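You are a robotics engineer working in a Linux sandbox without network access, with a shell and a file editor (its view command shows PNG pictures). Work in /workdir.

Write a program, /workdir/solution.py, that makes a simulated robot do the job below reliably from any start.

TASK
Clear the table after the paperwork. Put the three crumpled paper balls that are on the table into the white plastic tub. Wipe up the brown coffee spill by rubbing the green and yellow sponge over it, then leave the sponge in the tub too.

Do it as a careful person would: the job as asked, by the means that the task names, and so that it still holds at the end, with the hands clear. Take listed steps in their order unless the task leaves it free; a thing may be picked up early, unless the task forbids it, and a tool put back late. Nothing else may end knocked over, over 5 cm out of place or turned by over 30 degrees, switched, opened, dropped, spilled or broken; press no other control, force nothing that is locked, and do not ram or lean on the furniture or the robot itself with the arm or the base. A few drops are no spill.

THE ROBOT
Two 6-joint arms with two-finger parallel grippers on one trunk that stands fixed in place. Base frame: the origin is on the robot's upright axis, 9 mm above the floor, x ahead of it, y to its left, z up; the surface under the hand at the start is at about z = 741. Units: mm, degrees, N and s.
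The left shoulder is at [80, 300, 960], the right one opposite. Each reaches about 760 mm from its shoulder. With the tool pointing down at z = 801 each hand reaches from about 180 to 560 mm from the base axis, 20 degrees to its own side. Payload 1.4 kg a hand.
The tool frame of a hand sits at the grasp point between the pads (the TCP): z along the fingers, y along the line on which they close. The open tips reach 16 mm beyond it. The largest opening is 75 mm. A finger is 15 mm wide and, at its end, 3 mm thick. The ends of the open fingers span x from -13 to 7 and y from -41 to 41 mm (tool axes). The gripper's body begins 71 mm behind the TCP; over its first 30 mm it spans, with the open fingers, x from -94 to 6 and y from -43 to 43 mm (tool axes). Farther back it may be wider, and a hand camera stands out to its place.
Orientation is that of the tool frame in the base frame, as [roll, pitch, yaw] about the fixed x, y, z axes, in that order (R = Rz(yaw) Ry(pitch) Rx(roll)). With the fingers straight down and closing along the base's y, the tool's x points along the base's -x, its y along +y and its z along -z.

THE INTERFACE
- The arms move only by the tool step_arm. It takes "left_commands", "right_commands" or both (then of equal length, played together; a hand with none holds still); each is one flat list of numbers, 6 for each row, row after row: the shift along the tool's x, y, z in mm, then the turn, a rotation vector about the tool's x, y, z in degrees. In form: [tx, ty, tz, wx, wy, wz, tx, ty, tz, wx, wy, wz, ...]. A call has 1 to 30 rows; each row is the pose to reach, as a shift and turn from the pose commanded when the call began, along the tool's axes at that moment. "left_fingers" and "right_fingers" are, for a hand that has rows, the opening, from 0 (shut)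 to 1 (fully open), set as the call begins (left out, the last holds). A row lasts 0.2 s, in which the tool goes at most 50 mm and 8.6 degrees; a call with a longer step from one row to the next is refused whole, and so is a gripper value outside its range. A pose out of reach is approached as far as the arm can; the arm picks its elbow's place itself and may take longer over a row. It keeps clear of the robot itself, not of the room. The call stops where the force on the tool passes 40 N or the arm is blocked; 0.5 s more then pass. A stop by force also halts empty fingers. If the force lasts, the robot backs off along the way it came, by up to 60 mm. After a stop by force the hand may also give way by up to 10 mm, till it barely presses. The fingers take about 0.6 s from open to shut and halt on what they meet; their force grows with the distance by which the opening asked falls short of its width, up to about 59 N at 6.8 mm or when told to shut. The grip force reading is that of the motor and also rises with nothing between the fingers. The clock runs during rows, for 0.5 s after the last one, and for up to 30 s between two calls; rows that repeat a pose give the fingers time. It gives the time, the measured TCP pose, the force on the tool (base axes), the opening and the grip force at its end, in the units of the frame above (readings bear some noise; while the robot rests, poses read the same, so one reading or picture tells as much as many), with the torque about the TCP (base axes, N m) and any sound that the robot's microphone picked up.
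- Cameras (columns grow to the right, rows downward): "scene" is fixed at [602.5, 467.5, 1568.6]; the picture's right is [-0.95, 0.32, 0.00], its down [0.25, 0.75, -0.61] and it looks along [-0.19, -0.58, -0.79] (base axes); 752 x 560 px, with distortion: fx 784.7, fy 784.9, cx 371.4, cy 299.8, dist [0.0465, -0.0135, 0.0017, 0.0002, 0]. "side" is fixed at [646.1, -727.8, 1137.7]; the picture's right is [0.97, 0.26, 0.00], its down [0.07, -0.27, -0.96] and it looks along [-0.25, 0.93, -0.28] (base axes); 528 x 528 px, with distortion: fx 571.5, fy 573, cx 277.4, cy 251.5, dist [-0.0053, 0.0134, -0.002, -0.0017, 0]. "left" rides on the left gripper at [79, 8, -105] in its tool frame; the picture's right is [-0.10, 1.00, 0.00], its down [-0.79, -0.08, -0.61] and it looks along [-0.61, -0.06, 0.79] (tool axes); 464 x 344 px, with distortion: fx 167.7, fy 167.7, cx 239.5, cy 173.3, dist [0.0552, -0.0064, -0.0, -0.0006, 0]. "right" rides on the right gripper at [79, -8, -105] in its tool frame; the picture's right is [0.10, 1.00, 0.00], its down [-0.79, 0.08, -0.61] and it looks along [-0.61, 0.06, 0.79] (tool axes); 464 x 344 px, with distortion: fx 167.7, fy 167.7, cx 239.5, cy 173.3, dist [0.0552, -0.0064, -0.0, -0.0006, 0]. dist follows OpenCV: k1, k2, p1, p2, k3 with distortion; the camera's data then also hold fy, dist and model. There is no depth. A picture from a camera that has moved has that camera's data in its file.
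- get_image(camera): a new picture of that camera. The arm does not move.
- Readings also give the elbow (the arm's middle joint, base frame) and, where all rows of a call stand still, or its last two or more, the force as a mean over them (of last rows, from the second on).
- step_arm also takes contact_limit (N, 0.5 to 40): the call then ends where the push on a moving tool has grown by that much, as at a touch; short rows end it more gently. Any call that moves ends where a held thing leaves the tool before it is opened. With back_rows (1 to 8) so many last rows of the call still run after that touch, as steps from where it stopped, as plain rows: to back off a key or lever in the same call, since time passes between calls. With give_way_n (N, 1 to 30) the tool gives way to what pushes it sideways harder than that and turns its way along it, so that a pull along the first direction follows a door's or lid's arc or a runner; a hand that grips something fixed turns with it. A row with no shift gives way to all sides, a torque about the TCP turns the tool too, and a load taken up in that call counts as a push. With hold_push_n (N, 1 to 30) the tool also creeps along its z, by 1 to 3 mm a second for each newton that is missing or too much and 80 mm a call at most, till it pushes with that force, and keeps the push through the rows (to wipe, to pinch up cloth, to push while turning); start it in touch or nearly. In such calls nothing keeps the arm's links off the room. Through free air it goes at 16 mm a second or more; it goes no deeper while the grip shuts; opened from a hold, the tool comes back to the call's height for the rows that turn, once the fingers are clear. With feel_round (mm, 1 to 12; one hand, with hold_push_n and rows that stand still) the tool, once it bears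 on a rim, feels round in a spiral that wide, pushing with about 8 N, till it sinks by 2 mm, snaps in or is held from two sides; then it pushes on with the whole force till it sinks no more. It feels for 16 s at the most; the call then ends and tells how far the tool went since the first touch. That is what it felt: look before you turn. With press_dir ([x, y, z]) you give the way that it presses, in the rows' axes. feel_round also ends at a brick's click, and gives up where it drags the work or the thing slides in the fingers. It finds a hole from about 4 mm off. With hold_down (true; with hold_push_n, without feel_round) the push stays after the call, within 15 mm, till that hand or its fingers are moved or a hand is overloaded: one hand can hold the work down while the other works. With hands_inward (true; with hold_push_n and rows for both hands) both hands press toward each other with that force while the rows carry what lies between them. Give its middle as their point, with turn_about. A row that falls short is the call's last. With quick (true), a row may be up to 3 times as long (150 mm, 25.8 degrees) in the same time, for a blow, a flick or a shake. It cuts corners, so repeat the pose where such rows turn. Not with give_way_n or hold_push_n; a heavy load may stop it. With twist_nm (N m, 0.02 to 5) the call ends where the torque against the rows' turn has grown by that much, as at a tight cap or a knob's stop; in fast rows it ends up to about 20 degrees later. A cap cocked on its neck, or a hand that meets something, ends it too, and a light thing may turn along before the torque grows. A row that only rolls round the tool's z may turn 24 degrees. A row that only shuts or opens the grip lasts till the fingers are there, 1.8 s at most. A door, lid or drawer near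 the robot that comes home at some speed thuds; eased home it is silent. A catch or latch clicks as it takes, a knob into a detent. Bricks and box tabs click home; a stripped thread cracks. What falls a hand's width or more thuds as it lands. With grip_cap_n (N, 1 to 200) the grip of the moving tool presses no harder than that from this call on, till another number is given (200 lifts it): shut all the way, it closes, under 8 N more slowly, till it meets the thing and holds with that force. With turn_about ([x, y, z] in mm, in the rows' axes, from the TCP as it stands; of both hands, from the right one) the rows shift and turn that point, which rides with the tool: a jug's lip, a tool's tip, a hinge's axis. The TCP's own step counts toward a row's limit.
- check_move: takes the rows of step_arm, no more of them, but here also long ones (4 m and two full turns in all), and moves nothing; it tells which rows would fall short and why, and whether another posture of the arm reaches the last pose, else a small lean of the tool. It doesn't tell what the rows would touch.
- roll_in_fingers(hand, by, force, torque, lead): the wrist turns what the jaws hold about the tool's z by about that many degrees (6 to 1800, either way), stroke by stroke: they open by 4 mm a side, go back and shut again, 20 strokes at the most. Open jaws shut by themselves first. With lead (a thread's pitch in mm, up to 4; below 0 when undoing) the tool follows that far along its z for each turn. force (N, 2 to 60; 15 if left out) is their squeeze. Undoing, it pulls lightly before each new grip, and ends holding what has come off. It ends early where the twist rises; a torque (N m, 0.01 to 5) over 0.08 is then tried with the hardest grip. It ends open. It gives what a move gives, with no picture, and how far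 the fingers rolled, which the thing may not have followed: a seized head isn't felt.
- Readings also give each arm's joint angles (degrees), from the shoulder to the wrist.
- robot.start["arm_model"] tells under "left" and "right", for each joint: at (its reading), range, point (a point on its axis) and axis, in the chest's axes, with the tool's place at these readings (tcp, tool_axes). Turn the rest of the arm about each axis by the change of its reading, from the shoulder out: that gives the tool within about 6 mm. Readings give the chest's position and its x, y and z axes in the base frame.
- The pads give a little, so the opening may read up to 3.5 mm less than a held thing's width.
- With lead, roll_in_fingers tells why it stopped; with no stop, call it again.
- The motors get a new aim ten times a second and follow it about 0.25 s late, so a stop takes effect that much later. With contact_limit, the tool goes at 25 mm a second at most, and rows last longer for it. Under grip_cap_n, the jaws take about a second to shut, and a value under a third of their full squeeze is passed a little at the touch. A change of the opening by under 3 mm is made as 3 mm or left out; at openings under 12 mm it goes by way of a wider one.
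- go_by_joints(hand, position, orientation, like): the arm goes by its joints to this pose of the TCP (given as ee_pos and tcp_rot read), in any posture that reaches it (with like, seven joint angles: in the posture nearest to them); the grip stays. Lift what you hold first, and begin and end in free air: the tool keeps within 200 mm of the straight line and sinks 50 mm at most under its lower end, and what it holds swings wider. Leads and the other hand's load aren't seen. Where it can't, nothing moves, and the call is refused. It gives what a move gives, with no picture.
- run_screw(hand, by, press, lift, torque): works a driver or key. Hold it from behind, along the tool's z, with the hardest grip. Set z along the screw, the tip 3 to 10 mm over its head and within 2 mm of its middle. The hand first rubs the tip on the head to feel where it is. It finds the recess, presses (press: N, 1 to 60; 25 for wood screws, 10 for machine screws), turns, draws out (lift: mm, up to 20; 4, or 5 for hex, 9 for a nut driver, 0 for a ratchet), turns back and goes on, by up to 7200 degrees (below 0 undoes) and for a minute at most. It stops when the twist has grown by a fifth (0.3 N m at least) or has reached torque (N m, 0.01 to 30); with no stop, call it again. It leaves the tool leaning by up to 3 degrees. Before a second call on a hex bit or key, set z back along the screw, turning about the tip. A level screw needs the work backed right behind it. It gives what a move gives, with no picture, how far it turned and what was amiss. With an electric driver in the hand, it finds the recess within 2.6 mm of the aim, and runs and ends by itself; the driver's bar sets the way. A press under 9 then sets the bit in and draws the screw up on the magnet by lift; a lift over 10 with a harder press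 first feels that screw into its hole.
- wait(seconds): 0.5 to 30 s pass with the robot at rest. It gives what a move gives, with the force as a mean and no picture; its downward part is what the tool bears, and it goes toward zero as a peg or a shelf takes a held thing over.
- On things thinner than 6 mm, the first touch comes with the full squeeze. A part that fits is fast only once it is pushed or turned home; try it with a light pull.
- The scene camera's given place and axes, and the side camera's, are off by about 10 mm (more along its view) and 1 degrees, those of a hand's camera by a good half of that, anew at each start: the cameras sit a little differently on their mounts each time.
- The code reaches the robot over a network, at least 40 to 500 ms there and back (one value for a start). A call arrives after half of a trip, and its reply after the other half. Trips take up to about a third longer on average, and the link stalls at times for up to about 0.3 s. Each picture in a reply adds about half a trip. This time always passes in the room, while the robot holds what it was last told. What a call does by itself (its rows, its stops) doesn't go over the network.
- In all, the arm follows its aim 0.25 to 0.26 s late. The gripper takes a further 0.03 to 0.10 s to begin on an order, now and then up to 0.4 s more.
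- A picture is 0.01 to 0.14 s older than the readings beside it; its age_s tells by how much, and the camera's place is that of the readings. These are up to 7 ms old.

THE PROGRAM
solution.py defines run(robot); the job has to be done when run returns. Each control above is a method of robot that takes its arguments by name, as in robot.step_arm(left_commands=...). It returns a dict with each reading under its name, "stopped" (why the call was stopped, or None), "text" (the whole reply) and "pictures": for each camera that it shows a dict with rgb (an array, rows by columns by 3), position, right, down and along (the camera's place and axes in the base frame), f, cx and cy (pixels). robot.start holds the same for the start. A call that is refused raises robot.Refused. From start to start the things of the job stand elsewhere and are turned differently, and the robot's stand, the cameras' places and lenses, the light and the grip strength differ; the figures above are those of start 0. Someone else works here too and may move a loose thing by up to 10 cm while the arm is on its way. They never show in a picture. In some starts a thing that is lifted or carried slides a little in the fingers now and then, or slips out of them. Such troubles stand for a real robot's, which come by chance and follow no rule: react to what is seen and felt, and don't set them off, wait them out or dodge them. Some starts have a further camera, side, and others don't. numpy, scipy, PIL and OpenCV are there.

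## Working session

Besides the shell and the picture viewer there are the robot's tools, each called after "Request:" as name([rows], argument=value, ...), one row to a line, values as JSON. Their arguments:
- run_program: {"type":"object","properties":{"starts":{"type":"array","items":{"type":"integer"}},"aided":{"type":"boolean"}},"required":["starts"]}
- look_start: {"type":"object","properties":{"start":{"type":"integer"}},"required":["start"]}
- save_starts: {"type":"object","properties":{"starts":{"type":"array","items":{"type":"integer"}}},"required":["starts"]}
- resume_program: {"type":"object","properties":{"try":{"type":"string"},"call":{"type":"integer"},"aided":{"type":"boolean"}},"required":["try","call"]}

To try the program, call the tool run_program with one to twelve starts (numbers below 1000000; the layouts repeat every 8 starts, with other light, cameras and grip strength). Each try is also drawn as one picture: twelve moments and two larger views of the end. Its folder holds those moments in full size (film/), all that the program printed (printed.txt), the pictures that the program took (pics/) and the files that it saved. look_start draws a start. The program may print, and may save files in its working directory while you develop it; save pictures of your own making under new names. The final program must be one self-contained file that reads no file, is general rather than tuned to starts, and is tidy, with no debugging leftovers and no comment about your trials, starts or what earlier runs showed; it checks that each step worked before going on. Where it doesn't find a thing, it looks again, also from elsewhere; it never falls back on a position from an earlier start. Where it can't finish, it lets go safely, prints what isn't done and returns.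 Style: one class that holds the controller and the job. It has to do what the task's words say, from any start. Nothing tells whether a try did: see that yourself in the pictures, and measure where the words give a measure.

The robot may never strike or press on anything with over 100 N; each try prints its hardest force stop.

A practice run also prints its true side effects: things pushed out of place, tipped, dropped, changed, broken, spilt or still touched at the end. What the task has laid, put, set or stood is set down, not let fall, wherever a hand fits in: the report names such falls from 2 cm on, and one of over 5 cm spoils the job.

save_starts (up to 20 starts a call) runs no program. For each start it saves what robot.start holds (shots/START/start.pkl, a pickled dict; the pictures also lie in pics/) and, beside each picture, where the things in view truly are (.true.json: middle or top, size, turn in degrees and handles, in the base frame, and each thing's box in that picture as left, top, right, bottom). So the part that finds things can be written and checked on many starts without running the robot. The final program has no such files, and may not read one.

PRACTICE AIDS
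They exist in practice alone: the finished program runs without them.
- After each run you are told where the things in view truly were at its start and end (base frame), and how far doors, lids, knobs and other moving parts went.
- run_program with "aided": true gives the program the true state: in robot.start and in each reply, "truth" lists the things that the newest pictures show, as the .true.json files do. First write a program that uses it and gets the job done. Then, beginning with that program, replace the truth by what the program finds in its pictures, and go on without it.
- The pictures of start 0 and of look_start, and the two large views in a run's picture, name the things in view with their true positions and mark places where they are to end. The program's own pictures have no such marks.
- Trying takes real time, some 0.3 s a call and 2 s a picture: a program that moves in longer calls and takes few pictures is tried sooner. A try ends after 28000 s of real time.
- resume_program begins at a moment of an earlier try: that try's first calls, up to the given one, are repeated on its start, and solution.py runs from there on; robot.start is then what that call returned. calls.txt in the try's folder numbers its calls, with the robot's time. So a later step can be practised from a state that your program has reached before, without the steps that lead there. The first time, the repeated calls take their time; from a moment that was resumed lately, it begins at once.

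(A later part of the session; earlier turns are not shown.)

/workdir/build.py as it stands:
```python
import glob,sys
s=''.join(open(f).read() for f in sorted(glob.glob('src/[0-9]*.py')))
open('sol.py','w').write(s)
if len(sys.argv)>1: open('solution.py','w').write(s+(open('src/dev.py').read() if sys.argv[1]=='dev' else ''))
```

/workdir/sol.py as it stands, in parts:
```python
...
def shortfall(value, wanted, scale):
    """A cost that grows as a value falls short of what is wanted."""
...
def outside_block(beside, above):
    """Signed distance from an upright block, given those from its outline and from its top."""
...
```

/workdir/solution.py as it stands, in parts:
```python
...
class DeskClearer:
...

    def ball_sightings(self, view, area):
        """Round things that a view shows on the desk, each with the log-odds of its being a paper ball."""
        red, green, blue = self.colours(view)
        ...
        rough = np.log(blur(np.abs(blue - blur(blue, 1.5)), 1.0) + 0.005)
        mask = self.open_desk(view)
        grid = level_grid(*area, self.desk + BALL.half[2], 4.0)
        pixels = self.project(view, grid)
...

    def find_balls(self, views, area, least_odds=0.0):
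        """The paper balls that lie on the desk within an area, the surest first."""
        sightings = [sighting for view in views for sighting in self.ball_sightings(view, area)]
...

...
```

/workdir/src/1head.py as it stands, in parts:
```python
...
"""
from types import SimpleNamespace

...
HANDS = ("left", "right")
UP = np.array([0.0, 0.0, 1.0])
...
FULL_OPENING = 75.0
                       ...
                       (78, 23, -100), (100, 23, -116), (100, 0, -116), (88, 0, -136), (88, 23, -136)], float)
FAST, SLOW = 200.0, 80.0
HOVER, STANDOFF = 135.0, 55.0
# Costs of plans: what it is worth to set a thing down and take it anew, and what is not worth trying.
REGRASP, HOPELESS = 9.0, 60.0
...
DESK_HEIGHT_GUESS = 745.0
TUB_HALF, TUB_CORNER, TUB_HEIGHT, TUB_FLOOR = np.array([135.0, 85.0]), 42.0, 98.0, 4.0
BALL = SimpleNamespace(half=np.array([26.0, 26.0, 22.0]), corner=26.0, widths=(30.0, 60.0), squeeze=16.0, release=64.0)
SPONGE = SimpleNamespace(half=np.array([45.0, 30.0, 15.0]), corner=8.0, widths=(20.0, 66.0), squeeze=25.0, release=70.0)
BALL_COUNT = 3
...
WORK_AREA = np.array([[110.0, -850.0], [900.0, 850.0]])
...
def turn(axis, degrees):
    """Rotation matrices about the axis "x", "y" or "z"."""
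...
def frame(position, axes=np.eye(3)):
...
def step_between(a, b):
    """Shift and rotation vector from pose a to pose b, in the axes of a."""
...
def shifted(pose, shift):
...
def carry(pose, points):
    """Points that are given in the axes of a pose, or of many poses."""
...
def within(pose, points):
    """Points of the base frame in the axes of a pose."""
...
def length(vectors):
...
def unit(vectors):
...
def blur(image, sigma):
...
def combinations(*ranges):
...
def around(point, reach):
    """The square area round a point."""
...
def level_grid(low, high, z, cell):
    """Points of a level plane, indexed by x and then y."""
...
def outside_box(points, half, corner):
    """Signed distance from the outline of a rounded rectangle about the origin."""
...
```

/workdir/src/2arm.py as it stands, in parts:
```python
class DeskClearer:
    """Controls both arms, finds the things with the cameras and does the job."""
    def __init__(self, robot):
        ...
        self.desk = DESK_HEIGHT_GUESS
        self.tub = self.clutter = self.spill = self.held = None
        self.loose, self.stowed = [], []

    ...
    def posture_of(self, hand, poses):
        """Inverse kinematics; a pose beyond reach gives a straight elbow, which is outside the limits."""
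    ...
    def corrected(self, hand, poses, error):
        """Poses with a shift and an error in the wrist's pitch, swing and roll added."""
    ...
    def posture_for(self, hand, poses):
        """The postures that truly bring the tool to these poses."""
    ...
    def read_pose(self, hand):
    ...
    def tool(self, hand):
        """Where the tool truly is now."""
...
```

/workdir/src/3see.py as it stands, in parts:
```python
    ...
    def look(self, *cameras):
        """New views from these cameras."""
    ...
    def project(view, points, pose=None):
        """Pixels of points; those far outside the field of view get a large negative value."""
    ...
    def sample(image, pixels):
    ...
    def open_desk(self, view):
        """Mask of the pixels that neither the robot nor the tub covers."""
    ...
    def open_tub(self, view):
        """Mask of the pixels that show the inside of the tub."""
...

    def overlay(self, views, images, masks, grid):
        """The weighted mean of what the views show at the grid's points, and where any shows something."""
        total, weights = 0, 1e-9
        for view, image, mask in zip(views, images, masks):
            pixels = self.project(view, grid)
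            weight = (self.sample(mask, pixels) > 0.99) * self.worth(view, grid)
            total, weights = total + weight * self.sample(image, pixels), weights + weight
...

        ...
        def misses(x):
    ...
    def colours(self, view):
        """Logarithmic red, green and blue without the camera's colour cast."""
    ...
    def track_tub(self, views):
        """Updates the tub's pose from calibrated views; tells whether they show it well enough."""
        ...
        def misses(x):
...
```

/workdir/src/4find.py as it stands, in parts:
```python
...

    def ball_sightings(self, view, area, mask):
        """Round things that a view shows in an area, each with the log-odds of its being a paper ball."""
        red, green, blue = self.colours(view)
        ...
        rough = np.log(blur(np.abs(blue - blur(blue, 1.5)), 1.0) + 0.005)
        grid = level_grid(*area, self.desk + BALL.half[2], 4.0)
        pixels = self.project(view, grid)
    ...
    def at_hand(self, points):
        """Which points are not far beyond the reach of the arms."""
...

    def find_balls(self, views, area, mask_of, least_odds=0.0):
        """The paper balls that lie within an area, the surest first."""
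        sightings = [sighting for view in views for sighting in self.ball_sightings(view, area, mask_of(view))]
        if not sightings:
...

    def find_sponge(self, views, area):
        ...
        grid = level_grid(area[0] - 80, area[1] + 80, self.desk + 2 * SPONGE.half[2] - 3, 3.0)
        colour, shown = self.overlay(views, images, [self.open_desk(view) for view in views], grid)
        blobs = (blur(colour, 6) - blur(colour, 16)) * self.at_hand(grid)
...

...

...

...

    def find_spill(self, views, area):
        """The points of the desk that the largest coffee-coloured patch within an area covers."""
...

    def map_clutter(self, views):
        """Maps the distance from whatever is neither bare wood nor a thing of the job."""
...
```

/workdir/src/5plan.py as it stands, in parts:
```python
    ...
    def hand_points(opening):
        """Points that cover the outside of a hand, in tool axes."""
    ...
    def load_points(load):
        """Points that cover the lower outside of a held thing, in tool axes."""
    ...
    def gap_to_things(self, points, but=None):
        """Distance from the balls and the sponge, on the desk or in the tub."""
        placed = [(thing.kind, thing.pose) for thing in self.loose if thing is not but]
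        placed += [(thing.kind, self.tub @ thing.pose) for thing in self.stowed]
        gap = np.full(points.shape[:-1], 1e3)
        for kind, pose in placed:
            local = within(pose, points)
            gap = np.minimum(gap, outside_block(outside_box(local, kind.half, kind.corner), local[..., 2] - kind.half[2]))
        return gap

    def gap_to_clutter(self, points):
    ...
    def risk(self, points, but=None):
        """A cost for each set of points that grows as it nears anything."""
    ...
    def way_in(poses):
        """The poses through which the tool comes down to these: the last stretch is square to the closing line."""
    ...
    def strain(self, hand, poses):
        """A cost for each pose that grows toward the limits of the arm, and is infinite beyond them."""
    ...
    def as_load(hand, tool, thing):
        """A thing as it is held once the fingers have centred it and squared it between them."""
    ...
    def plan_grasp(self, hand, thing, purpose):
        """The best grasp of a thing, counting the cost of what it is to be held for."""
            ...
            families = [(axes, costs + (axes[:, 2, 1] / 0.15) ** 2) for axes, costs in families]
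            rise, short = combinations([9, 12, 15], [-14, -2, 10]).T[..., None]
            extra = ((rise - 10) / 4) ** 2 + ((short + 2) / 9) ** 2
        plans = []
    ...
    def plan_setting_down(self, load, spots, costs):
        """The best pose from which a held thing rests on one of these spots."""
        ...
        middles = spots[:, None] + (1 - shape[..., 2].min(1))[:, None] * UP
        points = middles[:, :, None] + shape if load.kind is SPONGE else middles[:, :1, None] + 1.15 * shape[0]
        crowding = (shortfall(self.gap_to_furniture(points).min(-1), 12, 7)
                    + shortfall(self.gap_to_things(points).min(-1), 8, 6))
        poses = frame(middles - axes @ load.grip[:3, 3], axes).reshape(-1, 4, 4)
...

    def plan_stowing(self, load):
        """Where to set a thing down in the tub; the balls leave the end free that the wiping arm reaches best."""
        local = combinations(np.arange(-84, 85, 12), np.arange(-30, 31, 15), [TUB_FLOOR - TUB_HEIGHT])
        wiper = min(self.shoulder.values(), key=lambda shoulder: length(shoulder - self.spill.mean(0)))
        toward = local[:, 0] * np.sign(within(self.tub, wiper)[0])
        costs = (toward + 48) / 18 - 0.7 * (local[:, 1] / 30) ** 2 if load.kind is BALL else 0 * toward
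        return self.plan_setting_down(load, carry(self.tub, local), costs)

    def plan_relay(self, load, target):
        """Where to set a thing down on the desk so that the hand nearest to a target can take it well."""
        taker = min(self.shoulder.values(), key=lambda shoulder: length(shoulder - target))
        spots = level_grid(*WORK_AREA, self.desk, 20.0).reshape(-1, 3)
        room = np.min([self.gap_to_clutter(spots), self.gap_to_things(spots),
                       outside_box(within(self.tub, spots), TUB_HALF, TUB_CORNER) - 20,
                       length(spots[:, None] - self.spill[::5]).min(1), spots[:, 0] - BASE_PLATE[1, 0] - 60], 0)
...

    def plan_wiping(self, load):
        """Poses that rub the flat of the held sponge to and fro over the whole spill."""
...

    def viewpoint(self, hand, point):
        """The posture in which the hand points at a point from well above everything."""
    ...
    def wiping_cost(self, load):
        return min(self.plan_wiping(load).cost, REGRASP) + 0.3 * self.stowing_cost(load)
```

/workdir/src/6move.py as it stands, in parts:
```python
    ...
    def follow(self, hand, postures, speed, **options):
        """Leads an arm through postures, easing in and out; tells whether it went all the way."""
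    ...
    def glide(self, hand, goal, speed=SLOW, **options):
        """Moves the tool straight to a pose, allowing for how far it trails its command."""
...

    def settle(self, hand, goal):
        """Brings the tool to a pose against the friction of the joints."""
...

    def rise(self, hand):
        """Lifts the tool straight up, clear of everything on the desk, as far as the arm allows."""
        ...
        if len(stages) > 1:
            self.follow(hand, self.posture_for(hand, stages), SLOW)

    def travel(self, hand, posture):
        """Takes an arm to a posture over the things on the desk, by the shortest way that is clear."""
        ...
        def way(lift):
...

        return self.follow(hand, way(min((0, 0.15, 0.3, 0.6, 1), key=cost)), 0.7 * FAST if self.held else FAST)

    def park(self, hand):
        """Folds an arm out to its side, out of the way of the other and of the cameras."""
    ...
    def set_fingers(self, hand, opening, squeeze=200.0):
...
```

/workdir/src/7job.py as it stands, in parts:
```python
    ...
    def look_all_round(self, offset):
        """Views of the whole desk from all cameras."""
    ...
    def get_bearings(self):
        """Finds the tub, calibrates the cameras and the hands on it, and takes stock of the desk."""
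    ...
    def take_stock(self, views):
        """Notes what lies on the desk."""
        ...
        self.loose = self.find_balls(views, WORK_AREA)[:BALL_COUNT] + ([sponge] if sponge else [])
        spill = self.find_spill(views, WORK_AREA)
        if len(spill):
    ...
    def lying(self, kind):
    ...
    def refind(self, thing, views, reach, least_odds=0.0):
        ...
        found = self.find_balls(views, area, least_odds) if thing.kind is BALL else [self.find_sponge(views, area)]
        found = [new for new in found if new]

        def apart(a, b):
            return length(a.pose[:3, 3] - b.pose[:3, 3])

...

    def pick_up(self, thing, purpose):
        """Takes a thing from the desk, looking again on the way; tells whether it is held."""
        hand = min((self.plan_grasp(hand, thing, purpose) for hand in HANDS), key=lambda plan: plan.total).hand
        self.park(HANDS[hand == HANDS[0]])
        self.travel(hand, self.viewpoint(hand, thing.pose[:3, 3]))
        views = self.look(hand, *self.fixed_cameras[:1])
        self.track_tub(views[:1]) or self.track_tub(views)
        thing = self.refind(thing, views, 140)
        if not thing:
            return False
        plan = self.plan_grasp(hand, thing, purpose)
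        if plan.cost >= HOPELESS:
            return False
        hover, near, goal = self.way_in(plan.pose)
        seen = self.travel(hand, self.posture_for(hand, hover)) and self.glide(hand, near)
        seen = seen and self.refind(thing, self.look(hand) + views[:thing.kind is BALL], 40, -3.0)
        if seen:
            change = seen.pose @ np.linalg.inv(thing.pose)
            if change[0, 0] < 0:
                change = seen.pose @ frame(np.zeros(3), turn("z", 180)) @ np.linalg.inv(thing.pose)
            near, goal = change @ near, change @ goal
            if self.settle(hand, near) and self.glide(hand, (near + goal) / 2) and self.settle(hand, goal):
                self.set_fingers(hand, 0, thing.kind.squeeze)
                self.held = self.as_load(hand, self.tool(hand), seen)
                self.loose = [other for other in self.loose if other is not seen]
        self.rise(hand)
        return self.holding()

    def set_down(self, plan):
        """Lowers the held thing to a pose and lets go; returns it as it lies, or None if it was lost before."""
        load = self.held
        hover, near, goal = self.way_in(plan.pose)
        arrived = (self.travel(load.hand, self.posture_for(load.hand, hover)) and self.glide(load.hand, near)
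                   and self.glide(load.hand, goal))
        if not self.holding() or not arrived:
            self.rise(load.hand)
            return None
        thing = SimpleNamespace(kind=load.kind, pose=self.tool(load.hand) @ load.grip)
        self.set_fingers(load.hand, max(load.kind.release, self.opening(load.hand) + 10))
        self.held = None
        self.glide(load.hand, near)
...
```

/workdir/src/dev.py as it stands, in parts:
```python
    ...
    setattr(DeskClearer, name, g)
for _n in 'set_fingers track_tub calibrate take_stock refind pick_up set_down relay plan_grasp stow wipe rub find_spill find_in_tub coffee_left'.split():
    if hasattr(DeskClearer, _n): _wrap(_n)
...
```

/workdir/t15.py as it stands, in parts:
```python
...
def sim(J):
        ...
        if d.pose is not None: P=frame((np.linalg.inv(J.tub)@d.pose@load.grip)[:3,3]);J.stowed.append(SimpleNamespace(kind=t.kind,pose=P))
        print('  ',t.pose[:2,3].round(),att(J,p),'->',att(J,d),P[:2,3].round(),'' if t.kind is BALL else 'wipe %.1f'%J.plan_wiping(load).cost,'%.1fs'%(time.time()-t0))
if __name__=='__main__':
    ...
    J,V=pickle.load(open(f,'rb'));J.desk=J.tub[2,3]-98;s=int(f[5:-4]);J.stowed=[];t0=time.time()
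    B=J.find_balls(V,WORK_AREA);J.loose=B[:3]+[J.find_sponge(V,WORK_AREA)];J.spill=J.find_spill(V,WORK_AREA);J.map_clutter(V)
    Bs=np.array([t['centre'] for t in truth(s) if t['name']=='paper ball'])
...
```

View /workdir/v/a.png

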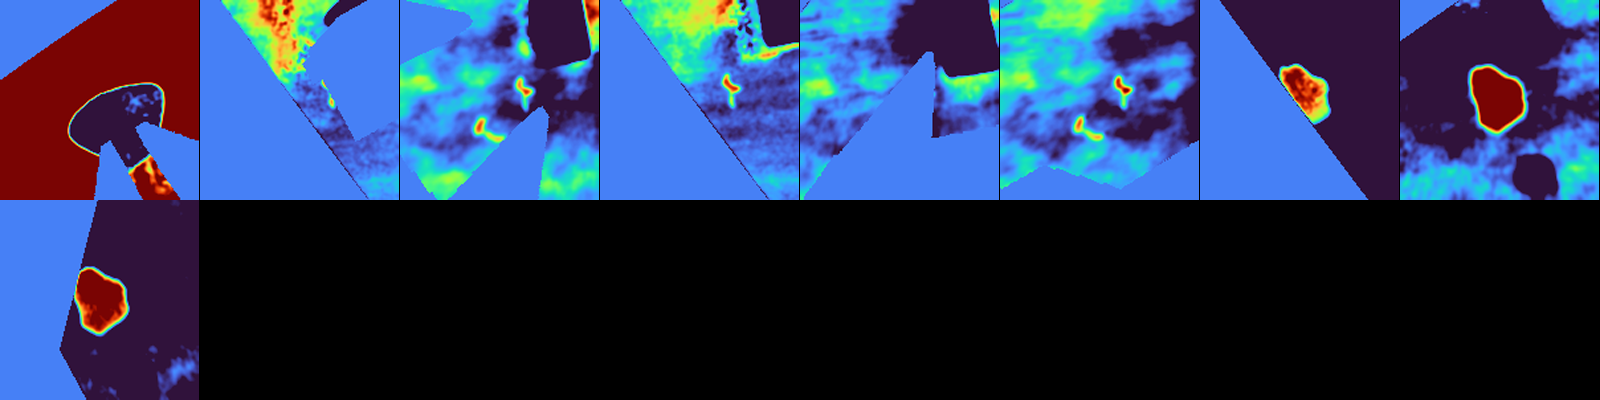

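```bash
cd /workdir && python - <<'E'
s=open('src/4find.py').read()
s=s.replace('''    def ball_sightings(self, view, area, mask):
        """Round things that a view shows in an area,''','''    def ball_sightings(self, view, area):
        """Round things that a view shows on the desk,''').replace('''        grid = level_grid(*area, self.desk + BALL''','''        mask = self.open_desk(view)
        grid = level_grid(*area, self.desk + BALL''')
s=s.replace('''area, mask_of, least_odds=0.0):
        """The paper balls that lie within''','''area, least_odds=0.0):
        """The paper balls that lie on the desk within''').replace("area, mask_of(view))","area)")
i=s.index('    def find_spill');j=s.index('    def map_clutter')
s=s[:i]+'''    def sponge_in_tub(self, view):
        """Whether a view shows the sponge's green or yellow inside the tub."""
        red, green, blue = self.colours(view)
        coloured = (green - (red + blue) / 2 > 0.15) * self.open_tub(view)
        grid = level_grid(*around(self.tub[:3, 3], 200), self.desk + 45, 3.0)
        return self.sample(coloured, self.project(view, grid)).sum() * 9 > 1500

    def balls_in_tub(self, view):
        """Middles of the balls in the tub, which is smooth where they are crumpled."""
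        grid = level_grid(*around(self.tub[:3, 3], 150), self.desk + TUB_FLOOR + BALL.half[2], 2.0)
        pixels = self.project(view, grid)
        rough = self.sample(np.sqrt(np.abs(cv2.cornerMinEigenVal(view.log.mean(-1), 3))), pixels)
        inside = outside_box(within(self.tub, grid), TUB_HALF, TUB_CORNER)
        shown = (self.sample(self.open_tub(view), pixels) > 0.99) & (inside < -5)
        if not shown.any():
            return []
        crumpled = shown * np.clip(rough / (0.003 + 3 * np.median(rough[shown])) - 0.5, 0, 1)
        self.dbg = crumpled.copy()
        middles = []
        for _ in range(BALL_COUNT):
            score = blur(crumpled, 7) * (inside < -30)
            if score.max() > 0.42:
                middles.append(grid[np.unravel_index((score - 0.6 * blur(crumpled, 14)).argmax(), score.shape)])
                crumpled[length(grid - middles[-1]) < 31] = 0
        return middles

    def coffee_colour(self, view):
        """How much each pixel has the colour of coffee, from 0 to 1."""
        red, green, blue = self.colours(view)
        return np.clip(np.minimum((red - green - 0.2) / 0.35, (green - blue - 0.15) / 0.3), 0, 1)

    def find_spill(self, views):
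        """The points of the desk that the clearest coffee-coloured patch covers."""
        grid = level_grid(*WORK_AREA, self.desk, 3.0)
        colour, _ = self.overlay(views, map(self.coffee_colour, views), grid)
        blobs = (blur(colour, 5) - blur(colour, 20)) * self.at_hand(grid)
        peak = np.unravel_index(blobs.argmax(), blobs.shape)
        patches, _ = ndimage.label(blur(colour, 1) > 0.5 * blur(colour, 5)[peak])
        return grid[(patches == patches[peak]) & (patches > 0) & (blobs[peak] > 0.25)]

    def coffee_left(self, views):
        """The points at and near the spill that are still browner and darker than the wood round them."""
        stains = []
        for view in views:
            red, green, _ = self.colours(view)
            size = int(45 * view.picture["f"] / length(view.pose[:3, 3] - self.spill.mean(0)))
            browner, darker = (image - blur(ndimage.grey_opening(blur(image, 2), size), 2)
                               for image in (blur(red - green, 0.8), -green))
            streak = np.clip(np.minimum((browner - 0.05) / 0.16, (darker - 0.05) / 0.25), 0, 1)
            stains.append(np.maximum(streak, self.coffee_colour(view)))
        grid = level_grid(*around(self.spill.mean(0), 150), self.desk, 3.0)
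        stain, _ = self.overlay(views, stains, grid)
        self.dbg = stain
        return grid[(blur(stain, 0.7) > 0.4) & (length(grid[..., None, :] - self.spill[::3]).min(-1) < 25)]

'''+s[j:]
s=s.replace("images, [self.open_desk(view) for view in views], grid)","images, grid)")
open('src/4find.py','w').write(s)
s=open('src/3see.py').read()
s=s.replace('''    def overlay(self, views, images, masks, grid):
        """The weighted mean of what the views show at the grid's points, and where any shows something."""''','''    def overlay(self, views, images, grid):
        """The weighted mean of what the views show at points on the desk, and where any shows something."""''').replace("for view, image, mask in zip(views, images, masks):","for view, image in zip(views, images):").replace("weight = (self.sample(mask, pixels) > 0.99)","weight = (self.sample(self.open_desk(view), pixels) > 0.99)")
open('src/3see.py','w').write(s)

s=open('src/5plan.py').read()
i=s.index('    def plan_stowing');j=s.index('    def plan_relay')
s=s[:i]+'''    def plan_stowing(self, load):
        """Where to set a thing down in the tub; the balls are packed into the near end to leave room for the sponge."""
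        spots = combinations(np.arange(-88, 89, 11), np.arange(-30, 31, 15), [TUB_FLOOR - TUB_HEIGHT])
        costs = np.zeros(len(spots))
        if load.kind is BALL:
            near_end = np.sign(within(self.tub, self.nearest_shoulder(self.tub[:3, 3]))[0])
            berth = [44 * near_end, 30] if self.stowed else [88 * near_end, 0]
            costs = np.hypot(spots[:, 0] - berth[0], np.abs(spots[:, 1]) - berth[1]) / 12
        return self.plan_setting_down(load, carry(self.tub, spots), np.minimum(costs, 4))

    def nearest_shoulder(self, point):
        return min(self.shoulder.values(), key=lambda shoulder: length(shoulder - point))

'''+s[j:]
s=s.replace("taker = min(self.shoulder.values(), key=lambda shoulder: length(shoulder - target))","taker = self.nearest_shoulder(target)")
i=s.index('    def plan_wiping');j=s.index('    def viewpoint')
s=s[:i]+'''    def plan_wiping(self, load, stain):
        """Poses that rub the flat of the held sponge to and fro over a stain, in overlapping lanes."""
        points = np.r_[self.hand_points(SPONGE.half[1] * 2), self.load_points(load) + 8 * load.grip[:3, 2]]
        best = SimpleNamespace(cost=np.inf)
        for yaw in range(0, 360, 10):
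            middle = frame(stain.mean(0) + SPONGE.half[2] * UP, turn("z", yaw))
            local = within(middle, stain)
            low, high = local.min(0) - [-10, WIPE_OVERRUN, 0], local.max(0) + [-10, WIPE_OVERRUN, 0]
            lanes = np.linspace(low[0], high[0], int(abs(high[0] - low[0]) / 35) + 2)
            corners = np.array([(x, y, 0) for x in lanes for y in (low[1], high[1], low[1])])
            poses = middle @ frame(corners) @ np.linalg.inv(load.grip)
            cost = (self.strain(load.hand, shifted(poses, -15 * UP)) + self.risk(carry(poses, points))).max()
            if cost < best.cost:
                best = SimpleNamespace(cost=cost, poses=poses)
        return best

'''+s[j:]
s=s.replace("self.plan_wiping(load).cost","self.plan_wiping(load, self.spill).cost")
s=s.replace("combinations([9, 12, 15], [-14, -2, 10])","combinations([13, 16], [-14, -2, 10])").replace("((rise - 10) / 4) ** 2","((rise - 13) / 3) ** 2")
open('src/5plan.py','w').write(s)

s=open('src/1head.py').read()
s=s.replace("HOVER, STANDOFF = 135.0, 55.0","HOVER, STANDOFF = 135.0, 60.0\nWIPE_PUSH, WIPE_OVERRUN = 4.0, 28.0").replace("42.0, 98.0, 4.0","42.0, 97.0, 4.0")
s=s.replace("widths=(30.0, 60.0), squeeze=16.0, release=64.0","widths=(14.0, 60.0), squeeze=16.0, release=60.0").replace("widths=(20.0, 66.0), squeeze=25.0, release=70.0","widths=(14.0, 66.0), squeeze=20.0, release=68.0")
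open('src/1head.py','w').write(s)

s=open('src/6move.py').read()
i=s.index('    def settle');j=s.index('    def rise')
s=s[:i]+s[j:]
s=s.replace('''            self.follow(hand, self.posture_for(hand, stages), SLOW)
''','''            self.follow(hand, self.posture_for(hand, stages), 1.5 * SLOW)
''')
s=s.replace('''        return self.follow(hand, way(min((0, 0.15, 0.3, 0.6, 1), key=cost)), 0.7 * FAST if self.held else FAST)
''','''        arrived = self.follow(hand, way(min((0, 0.15, 0.3, 0.6, 1), key=cost)), 0.8 * FAST if self.held else FAST)
        self.bound_trail(hand, -12, 12)
        return arrived

    def bound_trail(self, hand, least, most):
        """Corrects the reckoned command after stops and pressing: in free air it lies this near to the tool."""
        trail = (self.aim[hand] - self.read_pose(hand))[:3, 3]
        self.aim[hand] = shifted(self.aim[hand], np.clip(trail, least, most) - trail)
''')
open('src/6move.py','w').write(s)
s=open('src/1head.py').read()
s=s.replace("FAST, SLOW = 200.0, 80.0","FAST, SLOW = 235.0, 90.0")
open('src/1head.py','w').write(s)

s=open('src/7job.py').read()
s=s.replace("self.find_spill(views, WORK_AREA)","self.find_spill(views)")
s=s.replace('''        spill = self.find_spill(views)
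        if len(spill):
            self.spill = spill
        self.map_clutter(views)
''','''        if not len(self.spill):
            self.spill = self.find_spill(views)
        self.map_clutter(views)

    def search_again(self):
        """Takes stock anew, each time from somewhat different places."""
        self.searches += 1
        views = self.look_all_round(12 * (self.searches % 3 - 1))
        self.track_tub(views)
        self.take_stock(views)
''')
i=s.index('    def pick_up')
s=s[:i]+'''    def pick_up(self, thing, purpose):
        """Takes a thing from the desk with the better hand, looking again on the way; tells whether it is held."""
        plans = [self.plan_grasp(hand, thing, purpose) for hand in HANDS]
        hand = min(plans, key=lambda plan: plan.total + 3 * self.misses[plan.hand]).hand
        self.park(HANDS[hand == HANDS[0]])
        self.travel(hand, self.viewpoint(hand, thing.pose[:3, 3]))
        views = self.look(hand, *self.fixed_cameras[:1])
        if not self.track_tub(views[:1]):
            self.track_tub(views)
        thing = self.refind(thing, views, 140)
        for _ in range(3):
            plan = thing and self.plan_grasp(hand, thing, purpose)
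            if not plan or plan.cost >= HOPELESS:
                break
            hover, near, goal = self.way_in(plan.pose)
            if not (self.travel(hand, self.posture_for(hand, hover)) and self.glide(hand, near)):
                break
            before = thing.pose
            thing = self.refind(thing, self.look(hand) + (views[:1] if thing.kind is BALL else []), 40, -3.0)
            if thing:
                goal = thing.pose @ np.linalg.inv(before) @ goal
                if length(step_between(before, thing.pose)) < 16 and np.isfinite(self.strain(hand, goal)):
                    self.grasp(hand, thing, goal)
                    break
            self.rise(hand)
        self.rise(hand)
        if self.holding():
            self.misses.clear()
        else:
            self.misses[hand] += 1
        return bool(self.held)

    def grasp(self, hand, thing, goal):
        """Comes down round a thing in short stages, each of which corrects the last, and shuts the fingers."""
        rising = unit((self.way_in(goal)[1] - goal)[:3, 3])
        if all(self.glide(hand, shifted(goal, height * rising)) for height in (48, 40, 12, 0)):
            self.set_fingers(hand, 0, thing.kind.squeeze)
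            self.held = self.as_load(hand, self.tool(hand), thing)
            self.loose = [other for other in self.loose if other is not thing]
            self.glide(hand, shifted(goal, STANDOFF * rising))

    def set_down(self, goal, slack):
        """Lowers the held thing from above a pose and lets go if it gets that near; returns it as it lies, or None."""
        load, thing = self.held, None
        near = self.way_in(goal)[1]
        arrived = self.glide(load.hand, near) and self.glide(load.hand, goal)
        if self.holding() and arrived and self.tool(load.hand)[2, 3] < goal[2, 3] + slack:
            pose = self.tool(load.hand) @ load.grip
            yaw = np.degrees(np.arctan2(-pose[0, 1], pose[1, 1]))
            thing = SimpleNamespace(kind=load.kind, pose=frame(pose[:3, 3], turn("z", yaw)))
            self.set_fingers(load.hand, load.kind.release)
            self.held = None
            self.glide(load.hand, near)
        self.rise(load.hand)
        if thing:
            self.set_fingers(load.hand, FULL_OPENING)
        return thing

    def hover_over(self, goal):
        """Carries the held thing to above a pose; tells whether it got there."""
        arrived = self.travel(self.held.hand, self.posture_for(self.held.hand, self.way_in(goal)[0]))
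        return self.holding() and arrived

    def relay(self, target):
        """Sets the held thing down on the desk where it can be taken better for a target."""
        plan = self.plan_relay(self.held, target)
        if plan.cost < HOPELESS and self.hover_over(plan.pose) and (thing := self.set_down(plan.pose, 20)):
            self.loose.append(thing)

    def fetch(self, kind, purpose):
        """Has a thing of this kind in a hand, unless this try fails."""
        if self.holding():
            return self.held.kind is kind
        if not self.lying(kind):
            self.search_again()
        nearest = min(self.lying(kind), default=None,
                      key=lambda thing: length(thing.pose[:3, 3] - self.nearest_shoulder(self.tub[:3, 3])))
        return nearest is not None and self.pick_up(nearest, purpose)

    # ------------------------------------------------------------------ the job

    def look_into_tub(self, hand):
        """Finds the tub anew and notes the balls in it; returns the view of the hand's camera."""
        self.travel(hand, self.viewpoint(hand, self.tub[:3, 3]))
        views = self.look(hand)
        if not self.track_tub(views):
            self.track_tub(views + self.look(*self.fixed_cameras))
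        return views[0]

    def put_in_tub(self):
        """Sets the held thing down in the tub, making sure from above that the tub is still there."""
        hand = self.held.hand
        self.look_into_tub(hand)
        for _ in range(3):
            plan = self.holding() and self.plan_stowing(self.held)
            if not plan or plan.cost >= HOPELESS or not self.hover_over(plan.pose):
                return
            before = self.tub
            self.track_tub(self.look(hand))
            goal = self.tub @ np.linalg.inv(before) @ plan.pose
            if length(step_between(plan.pose, goal)) < 12:
                if thing := self.set_down(goal, 45):
                    thing.pose = np.linalg.inv(self.tub) @ thing.pose
                    self.stowed.append(thing)
                return

    def stow(self, kind, count):
        """Puts things of a kind into the tub until it holds this many of them."""
        relayed = False
        for _ in range(4 * count + 3):
            if self.fetch(kind, self.stowing_cost):
                hand = self.held.hand
                relayed = not relayed and self.plan_stowing(self.held).cost > REGRASP
                if relayed:
                    self.relay(self.tub[:3, 3])
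                else:
                    self.put_in_tub()
                    view = self.look_into_tub(hand)
                    self.balls_in_tub(view)
                    self.sponge_in_tub(view)
            if sum(thing.kind is kind for thing in self.stowed) >= count:
                return True
        return False

    def rub(self, poses):
        """Presses the held sponge lightly on the desk and leads it through poses."""
        hand = self.held.hand
        if self.hover_over(poses[0]) and self.glide(hand, shifted(poses[0], 25 * UP)) and self.glide(hand, poses[0]):
            lift = self.corrected(hand, self.aim[hand], self.error[hand])[2, 3] - poses[0, 2, 3]
            path = np.concatenate(np.linspace(poses[:-1], poses[1:], 6, axis=1))
            press = {"hold_push_n": WIPE_PUSH, "press_dir": (-self.aim[hand][2, :3]).tolist()}
            self.reading = self.robot.step_arm(**{hand + "_commands": [0.0] * 6 * 6}, **press)
            self.follow(hand, self.posture_for(hand, shifted(path, lift * UP)), SLOW, **press)
            self.follow(hand, [self.posture_of(hand, shifted(self.aim[hand], 80 * UP))], SLOW)
            self.bound_trail(hand, [-6, -6, 5], [6, 6, 5])
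        self.rise(hand)

    def wipe(self):
        """Rubs the sponge over the spill until no coffee shows; tells whether that came about."""
        for _ in range(2):
            if not len(self.spill):
                self.search_again()
        stain, relayed = self.spill, False
        for _ in range(8 if len(stain) else 0):
            if not self.fetch(SPONGE, self.wiping_cost):
                continue
            hand, plan = self.held.hand, self.plan_wiping(self.held, stain)
            relayed = plan.cost > (HOPELESS if relayed else REGRASP)
            if relayed:
                self.relay(self.spill.mean(0))
                continue
            self.rub(plan.poses)
            views = []
            for swing in (-1, 1):
                self.holding()
                sideways = np.cross(UP, unit((self.spill.mean(0) - self.shoulder[hand]) * [1, 1, 0]))
                self.travel(hand, self.viewpoint(hand, self.spill.mean(0) + 170 * swing * sideways))
                views += self.look(hand)
            stain = self.coffee_left(views)
            if len(stain) < 4:
                return True
        return False

    def run(self):
        self.get_bearings()
        self.stow(BALL, BALL_COUNT)
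        self.wipe()
        self.stow(SPONGE, 1)
        for hand in HANDS:
            self.park(hand)


def run(robot):
    DeskClearer(robot).run()
'''
s=s.replace('''        found = [new for new in found if new]
''','''        found = [new for new in found if new]
        for new in found:
            new.pose[:2, :2] *= 1 if new.pose[:2, 0] @ thing.pose[:2, 0] > 0 else -1
''')
open('src/7job.py','w').write(s)
s=open('src/2arm.py').read()
s=s.replace('''        self.tub = self.clutter = self.spill = self.held = None
''','''        self.tub = self.clutter = self.held = None
        self.spill = np.empty((0, 3))
        self.searches, self.misses = 0, Counter()
''')
open('src/2arm.py','w').write(s)
s=open('src/1head.py').read()
s=s.replace("from types import","from collections import Counter\nfrom types import")
open('src/1head.py','w').write(s)
s=open('t15.py').read()
s=s.replace("J.find_spill(V,WORK_AREA)","J.find_spill(V)").replace("J.plan_wiping(load)","J.plan_wiping(load,J.spill)").replace("-98","-97")
open('t15.py','w').write(s)
E
sed -i 's/find_spill find_in_tub coffee_left/balls_in_tub sponge_in_tub coffee_left/' src/dev.py
python build.py dev; python t15.py | cut -c1-175
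```

```text
0 [((18.0), (12.0)), ((17.6), (7.0)), ((13.4), (15.0))] 639 4.5s
   [558. -97.] r c0.8 q[22 58 67 31  0 -3] tilt20 lean0 gap26/9/59 -> r c1.2 q[ 47  56  68  49  -4 -51] tilt5 lean0 gap13/15/102 [-77.  -0.]  0.9s
   [ 600. -195.] r c0.8 q[10 58 68 28  8 17] tilt24 lean0 gap129/8/67 -> r c3.9 q[42 57 67 42 11 43] tilt15 lean0 gap17/14/92 [-11. -30.]  1.0s
   [700.  25.] r c6.8 q[25 79 45 -7 10  4] tilt60 lean0 gap18/4/21 -> r c5.4 q[ 43  58  66  25 -15 -29] tilt30 lean0 gap9/22/93 [44.  0.]  1.4s
   [417. -92.] r c1.0 q[ 26  33 114  10  23  47] tilt30 lean0 gap18/11/36 -> r c4.6 q[ 45  61  62  25 -24 -26] tilt36 lean-8 gap12/18/84 [55. -0.] wipe 0.0 3.9s
1 [((18.2), (19.0)), ((12.6), (27.0)), ((8.5), (14.0))] 633 4.3s
   [559.  18.] l c1.0 q[-30  60  65  24   2  -1] tilt28 lean0 gap57/8/91 -> l c1.1 q[-11  24 127  27   1  16] tilt0 lean0 gap14/16/86 [-77.   0.]  1.2s
   [640.  -4.] l c1.3 q[-28  69  59   2   2  -1] tilt48 lean0 gap83/6/40 -> l c3.7 q[ -8  33 113  32   1  13] tilt0 lean0 gap13/9/103 [-22.   0.]  1.5s
   [717. 226.] l c1.4 q[-8 69 60 -4 11  6] tilt52 lean0 gap23/6/68 -> l c4.7 q[ -8  29 124   1   7  12] tilt25 lean0 gap12/7/89 [44.  0.]  0.9s
   [451.  89.] r c0.6 q[42 59 65 31 16 32] tilt30 lean0 gap22/11/185 -> r c15.9 q[57 62 61 18 12 26] tilt41 lean-8 gap6/21/136 [-22. -15.] wipe 0.0 4.3s
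2 [((14.4), (3.0)), ((13.2), (10.0)), ((12.1), (11.0))] 675 4.1s
   [520. -42.] l c1.2 q[-38  61  65  23  10  19] tilt36 lean0 gap108/8/80 -> l c1.2 q[-16  33 119  41  -5  16] tilt10 lean0 gap14/14/124 [-77.   0.]  1.0s
   [565.  97.] l c1.3 q[-24  59  68  29  14  29] tilt32 lean0 gap30/9/116 -> l c3.6 q[-13  37 110  42  -3  13] tilt5 lean0 gap15/15/100 [-22.  -0.]  1.8s
   [568. 176.] l c2.8 q[-13  58  67  35   2  10] tilt24 lean0 gap13/13/41 -> l c4.6 q[-12  28 121  15   2  12] tilt20 lean0 gap11/17/89 [44.  0.]  1.6s
   [285. -71.] l c1.9 q[ -51   51   81   55  -32 -107] tilt30 lean5 gap41/7/95 -> l c2.6 q[-12  27 123   9   2  11] tilt25 lean0 gap11/19/91 [55. -0.] wipe 0.0 4.0s
3 [((20.7), (9.0)), ((10.3), (22.0)), ((8.7), (21.0))] 574 4.1s
   [443.  17.] l c0.6 q[-36  54  72  42   4  21] tilt12 lean0 gap25/8/83 -> l c1.3 q[-20  24 126  37  -5  30] tilt10 lean0 gap14/15/119 [-77.  -0.]  0.8s
   [652. -40.] l c2.2 q[-30  72  53  -3  -1   2] tilt56 lean0 gap83/7/89 -> l c3.6 q[-19  25 122  31   0  30] tilt0 lean0 gap14/15/113 [-22.   0.]  1.3s
   [665.  82.] l c1.5 q[-18  66  64  -3 -10  -5] tilt52 lean0 gap44/6/54 -> l c5.1 q[-21  22 131   4  11  29] tilt25 lean0 gap9/7/95 [44. -0.]  1.9s
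   [252.  22.] l c14.5 q[-52  38 101  53 -19 -95] tilt22 lean-10 gap10/7/-6 -> l c2.4 q[-19  23 124  14   9  29] tilt20 lean0 gap11/19/90 [55. -0.] wipe 0.4 3.6s
34 [((14.4), (19.0)), ((9.2), (15.0)), ((8.9), (7.0))] 635 4.8s
   [ 672. -123.] r c1.2 q[ 19  64  66   0 -11  -2] tilt48 lean0 gap121/6/65 -> r c7.1 q[ 51  63  57  33 -19 -28] tilt30 lean0 gap7/8/37 [-66.  -0.]  2.2s
   [720.  12.] r c8.7 q[23 82 35  4 22 49] tilt59 lean-24 gap22/6/68 -> r c6.1 q[43 64 57 23  7 54] tilt36 lean-20 gap16/12/96 [ 22. -15.]  1.2s
   [721.  94.] l c35.4 q[-14  75  46   2 -14  -6] tilt60 lean0 gap-4/5/-4 -> l c5.2 q[-19  55  70  25  13  24] tilt35 lean0 gap11/21/59 [77. -0.]  0.8s
   [ 444. -155.] r c0.4 q[ 22  28 123  -3   0   8] tilt30 lean0 gap131/11/29 -> r c4.0 q[ 52  60  63  26 -22 -26] tilt35 lean0 gap8/20/39 [-55.  -0.] wipe 0.0 3.2s
4 [((10.9), (19.0)), ((6.7), (12.0)), ((3.1), (32.0))] 582 4.6s
   [ 308. -571.] r c0.7 q[-49  40 100  35  -2 -17] tilt8 lean0 gap98/10/16 -> r c1.2 q[ 16  41 100  45   5 -60] tilt5 lean0 gap14/15/56 [77.  0.]  0.5s
   [ 388. -421.] r c0.5 q[-20  44  96  43   0  11] tilt0 lean0 gap56/5/57 -> r c3.6 q[ 10  47  89  49   4 -54] tilt5 lean0 gap14/9/55 [22. -0.]  0.8s
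   [ 667. -442.] r c1.2 q[-12  65  63   7  -8  -6] tilt48 lean0 gap43/6/20 -> r c5.0 q[ 7 45 91 39  7 39] tilt10 lean0 gap8/8/62 [-55.  30.]  1.1s
   [ 233. -288.] r c5.2 q[-15  30 131  43   7 -44] tilt22 lean-10 gap21/7/5 -> r c6.3 q[  7  50  82  58   8 -51] tilt10 lean0 gap17/26/60 [11. -0.] wipe 1.2 2.0s
5 [((19.7), (12.0)), ((14.6), (11.0)), ((11.7), (12.0))] 686 4.6s
   [431. -77.] r c0.7 q[ 26  46  90  42  -1 -80] tilt0 lean0 gap26/5/46 -> r c1.8 q[ 53  54  77  57  10 -50] tilt15 lean0 gap13/8/55 [-77.   0.]  0.7s
   [ 479. -180.] r c0.6 q[18 53 74 50 -1 13] tilt0 lean0 gap100/10/76 -> r c3.4 q[53 41 95 33  4 24] tilt10 lean0 gap18/15/65 [-11. -30.]  1.1s
   [564.  64.] l c3.8 q[-22  62  62  30 -17 -29] tilt32 lean0 gap29/8/4 -> l c3.9 q[-38  30 116  25 -11 -48] tilt15 lean0 gap23/12/78 [ 0. 30.]  1.8s
   [ 240. -141.] r c9.3 q[ 38  21 131  28   9  14] tilt10 lean10 gap13/5/-4 -> r c4.1 q[49 47 81 36  1 44] tilt13 lean-8 gap11/21/48 [ 66. -15.] wipe 0.0 3.5s
```

```bash
cd /workdir && python - <<'E'
s=open('src/5plan.py').read()
s=s.replace('''        """Distance from the balls and the sponge, on the desk or in the tub."""
        placed = [(thing.kind, thing.pose) for thing in self.loose if thing is not but]
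        placed += [(thing.kind, self.tub @ thing.pose) for thing in self.stowed]
        gap = np.full(points.shape[:-1], 1e3)
        for kind, pose in placed:
            local = within(pose, points)
            gap = np.minimum(gap, outside_block(outside_box(local, kind.half, kind.corner), local[..., 2] - kind.half[2]))
        return gap
''','''        """Distance from the balls and the sponge; those in the tub may be nudged a little."""
        placed = [(thing.kind, thing.pose, 0) for thing in self.loose if thing is not but]
        placed += [(thing.kind, self.tub @ thing.pose, 10) for thing in self.stowed]
        gap = np.full(points.shape[:-1], 1e3)
        for kind, pose, play in placed:
            local = within(pose, points)
            beside = outside_box(local, kind.half, kind.corner)
            gap = np.minimum(gap, outside_block(beside + play, local[..., 2] - kind.half[2]))
        return gap
''')
s=s.replace("middles[:, :1, None] + 1.15 * shape[0]","middles[:, :1, None] + shape[0]")
s=s.replace("shortfall(self.gap_to_things(points).min(-1), 8, 6))","shortfall(self.gap_to_things(points).min(-1), 8 if load.kind is BALL else 20, 8))")
s=s.replace("berth[1]) / 12","berth[1]) / 9").replace("np.minimum(costs, 4))","np.minimum(costs, 5) - 1)").replace("[44 * near_end, 30]","[38 * near_end, 30]").replace("[88 * near_end, 0]","[82 * near_end, 0]")
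open('src/5plan.py','w').write(s)
E
python build.py dev; python t15.py | sed 's/.*->//' | cut -c1-100 | paste - - - - - | sed 's/  */ /g; s/q\[[^]]*\]//g' | cut -f2-
```

```text
 r c-0.1  tilt5 lean0 gap13/15/102 [-77. -0.] 0.9s	 r c2.1  tilt15 lean0 gap17/14/89 [-22. -30.] 1.1s	 r c5.0  tilt25 lean0 gap10/21/107 [-11. 15.] 1.6s	 r c1.6  tilt26 lean-8 gap15/17/60 [55. 0.] wipe 0.0 4.0s
 l c-0.3  tilt0 lean0 gap14/16/86 [-77. 0.] 1.3s	 l c2.3  tilt10 lean0 gap11/8/69 [-22. 30.] 2.0s	 l c2.7  tilt10 lean0 gap11/8/97 [-22. -30.] 0.9s	 r c11.6  tilt50 lean-8 gap3/28/106 [44. 0.] wipe 0.0 5.2s
 l c-0.2  tilt10 lean0 gap14/14/124 [-77. 0.] 1.1s	 l c2.0  tilt10 lean0 gap16/14/138 [-22. 30.] 1.9s	 l c2.9  tilt10 lean0 gap18/18/142 [-22. -30.] 1.7s	 l c0.5  tilt25 lean0 gap14/19/75 [55. 0.] wipe 0.0 5.1s
 l c-0.1  tilt10 lean0 gap14/15/119 [-77. -0.] 0.9s	 l c2.1  tilt15 lean0 gap18/13/128 [-22. 30.] 1.6s	 l c3.2  tilt10 lean0 gap14/8/91 [-22. -30.] 1.4s	 l c-0.3  tilt25 lean0 gap21/22/88 [44. -0.] wipe 0.4 4.7s
 r c6.0  tilt30 lean0 gap7/8/37 [-66. -0.] 1.7s	 r c5.1  tilt25 lean-20 gap5/10/120 [-33. -30.] 1.3s	 l c2.3  tilt15 lean0 gap14/22/138 [-44. 30.] 0.7s	 r c7.6  tilt50 lean8 gap13/29/80 [55. 15.] wipe 0.0 3.4s
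 r c-0.1  tilt5 lean0 gap14/15/56 [77. 0.] 0.5s	 r c2.3  tilt10 lean0 gap18/9/61 [22. 30.] 1.2s	 r c4.5  tilt10 lean0 gap11/8/53 [-11. -0.] 1.7s	 r c8.3  tilt5 lean0 gap6/30/47 [11. 15.] wipe 1.2 2.6s
 r c0.5  tilt15 lean0 gap13/8/55 [-77. 0.] 0.8s	 r c1.6  tilt10 lean0 gap18/15/60 [-22. -30.] 1.3s	 l c2.2  tilt10 lean0 gap11/12/62 [-22. 30.] 2.2s	 r c1.9  tilt15 lean0 gap19/26/64 [ 44. -15.] wipe 0.0 3.8s
```

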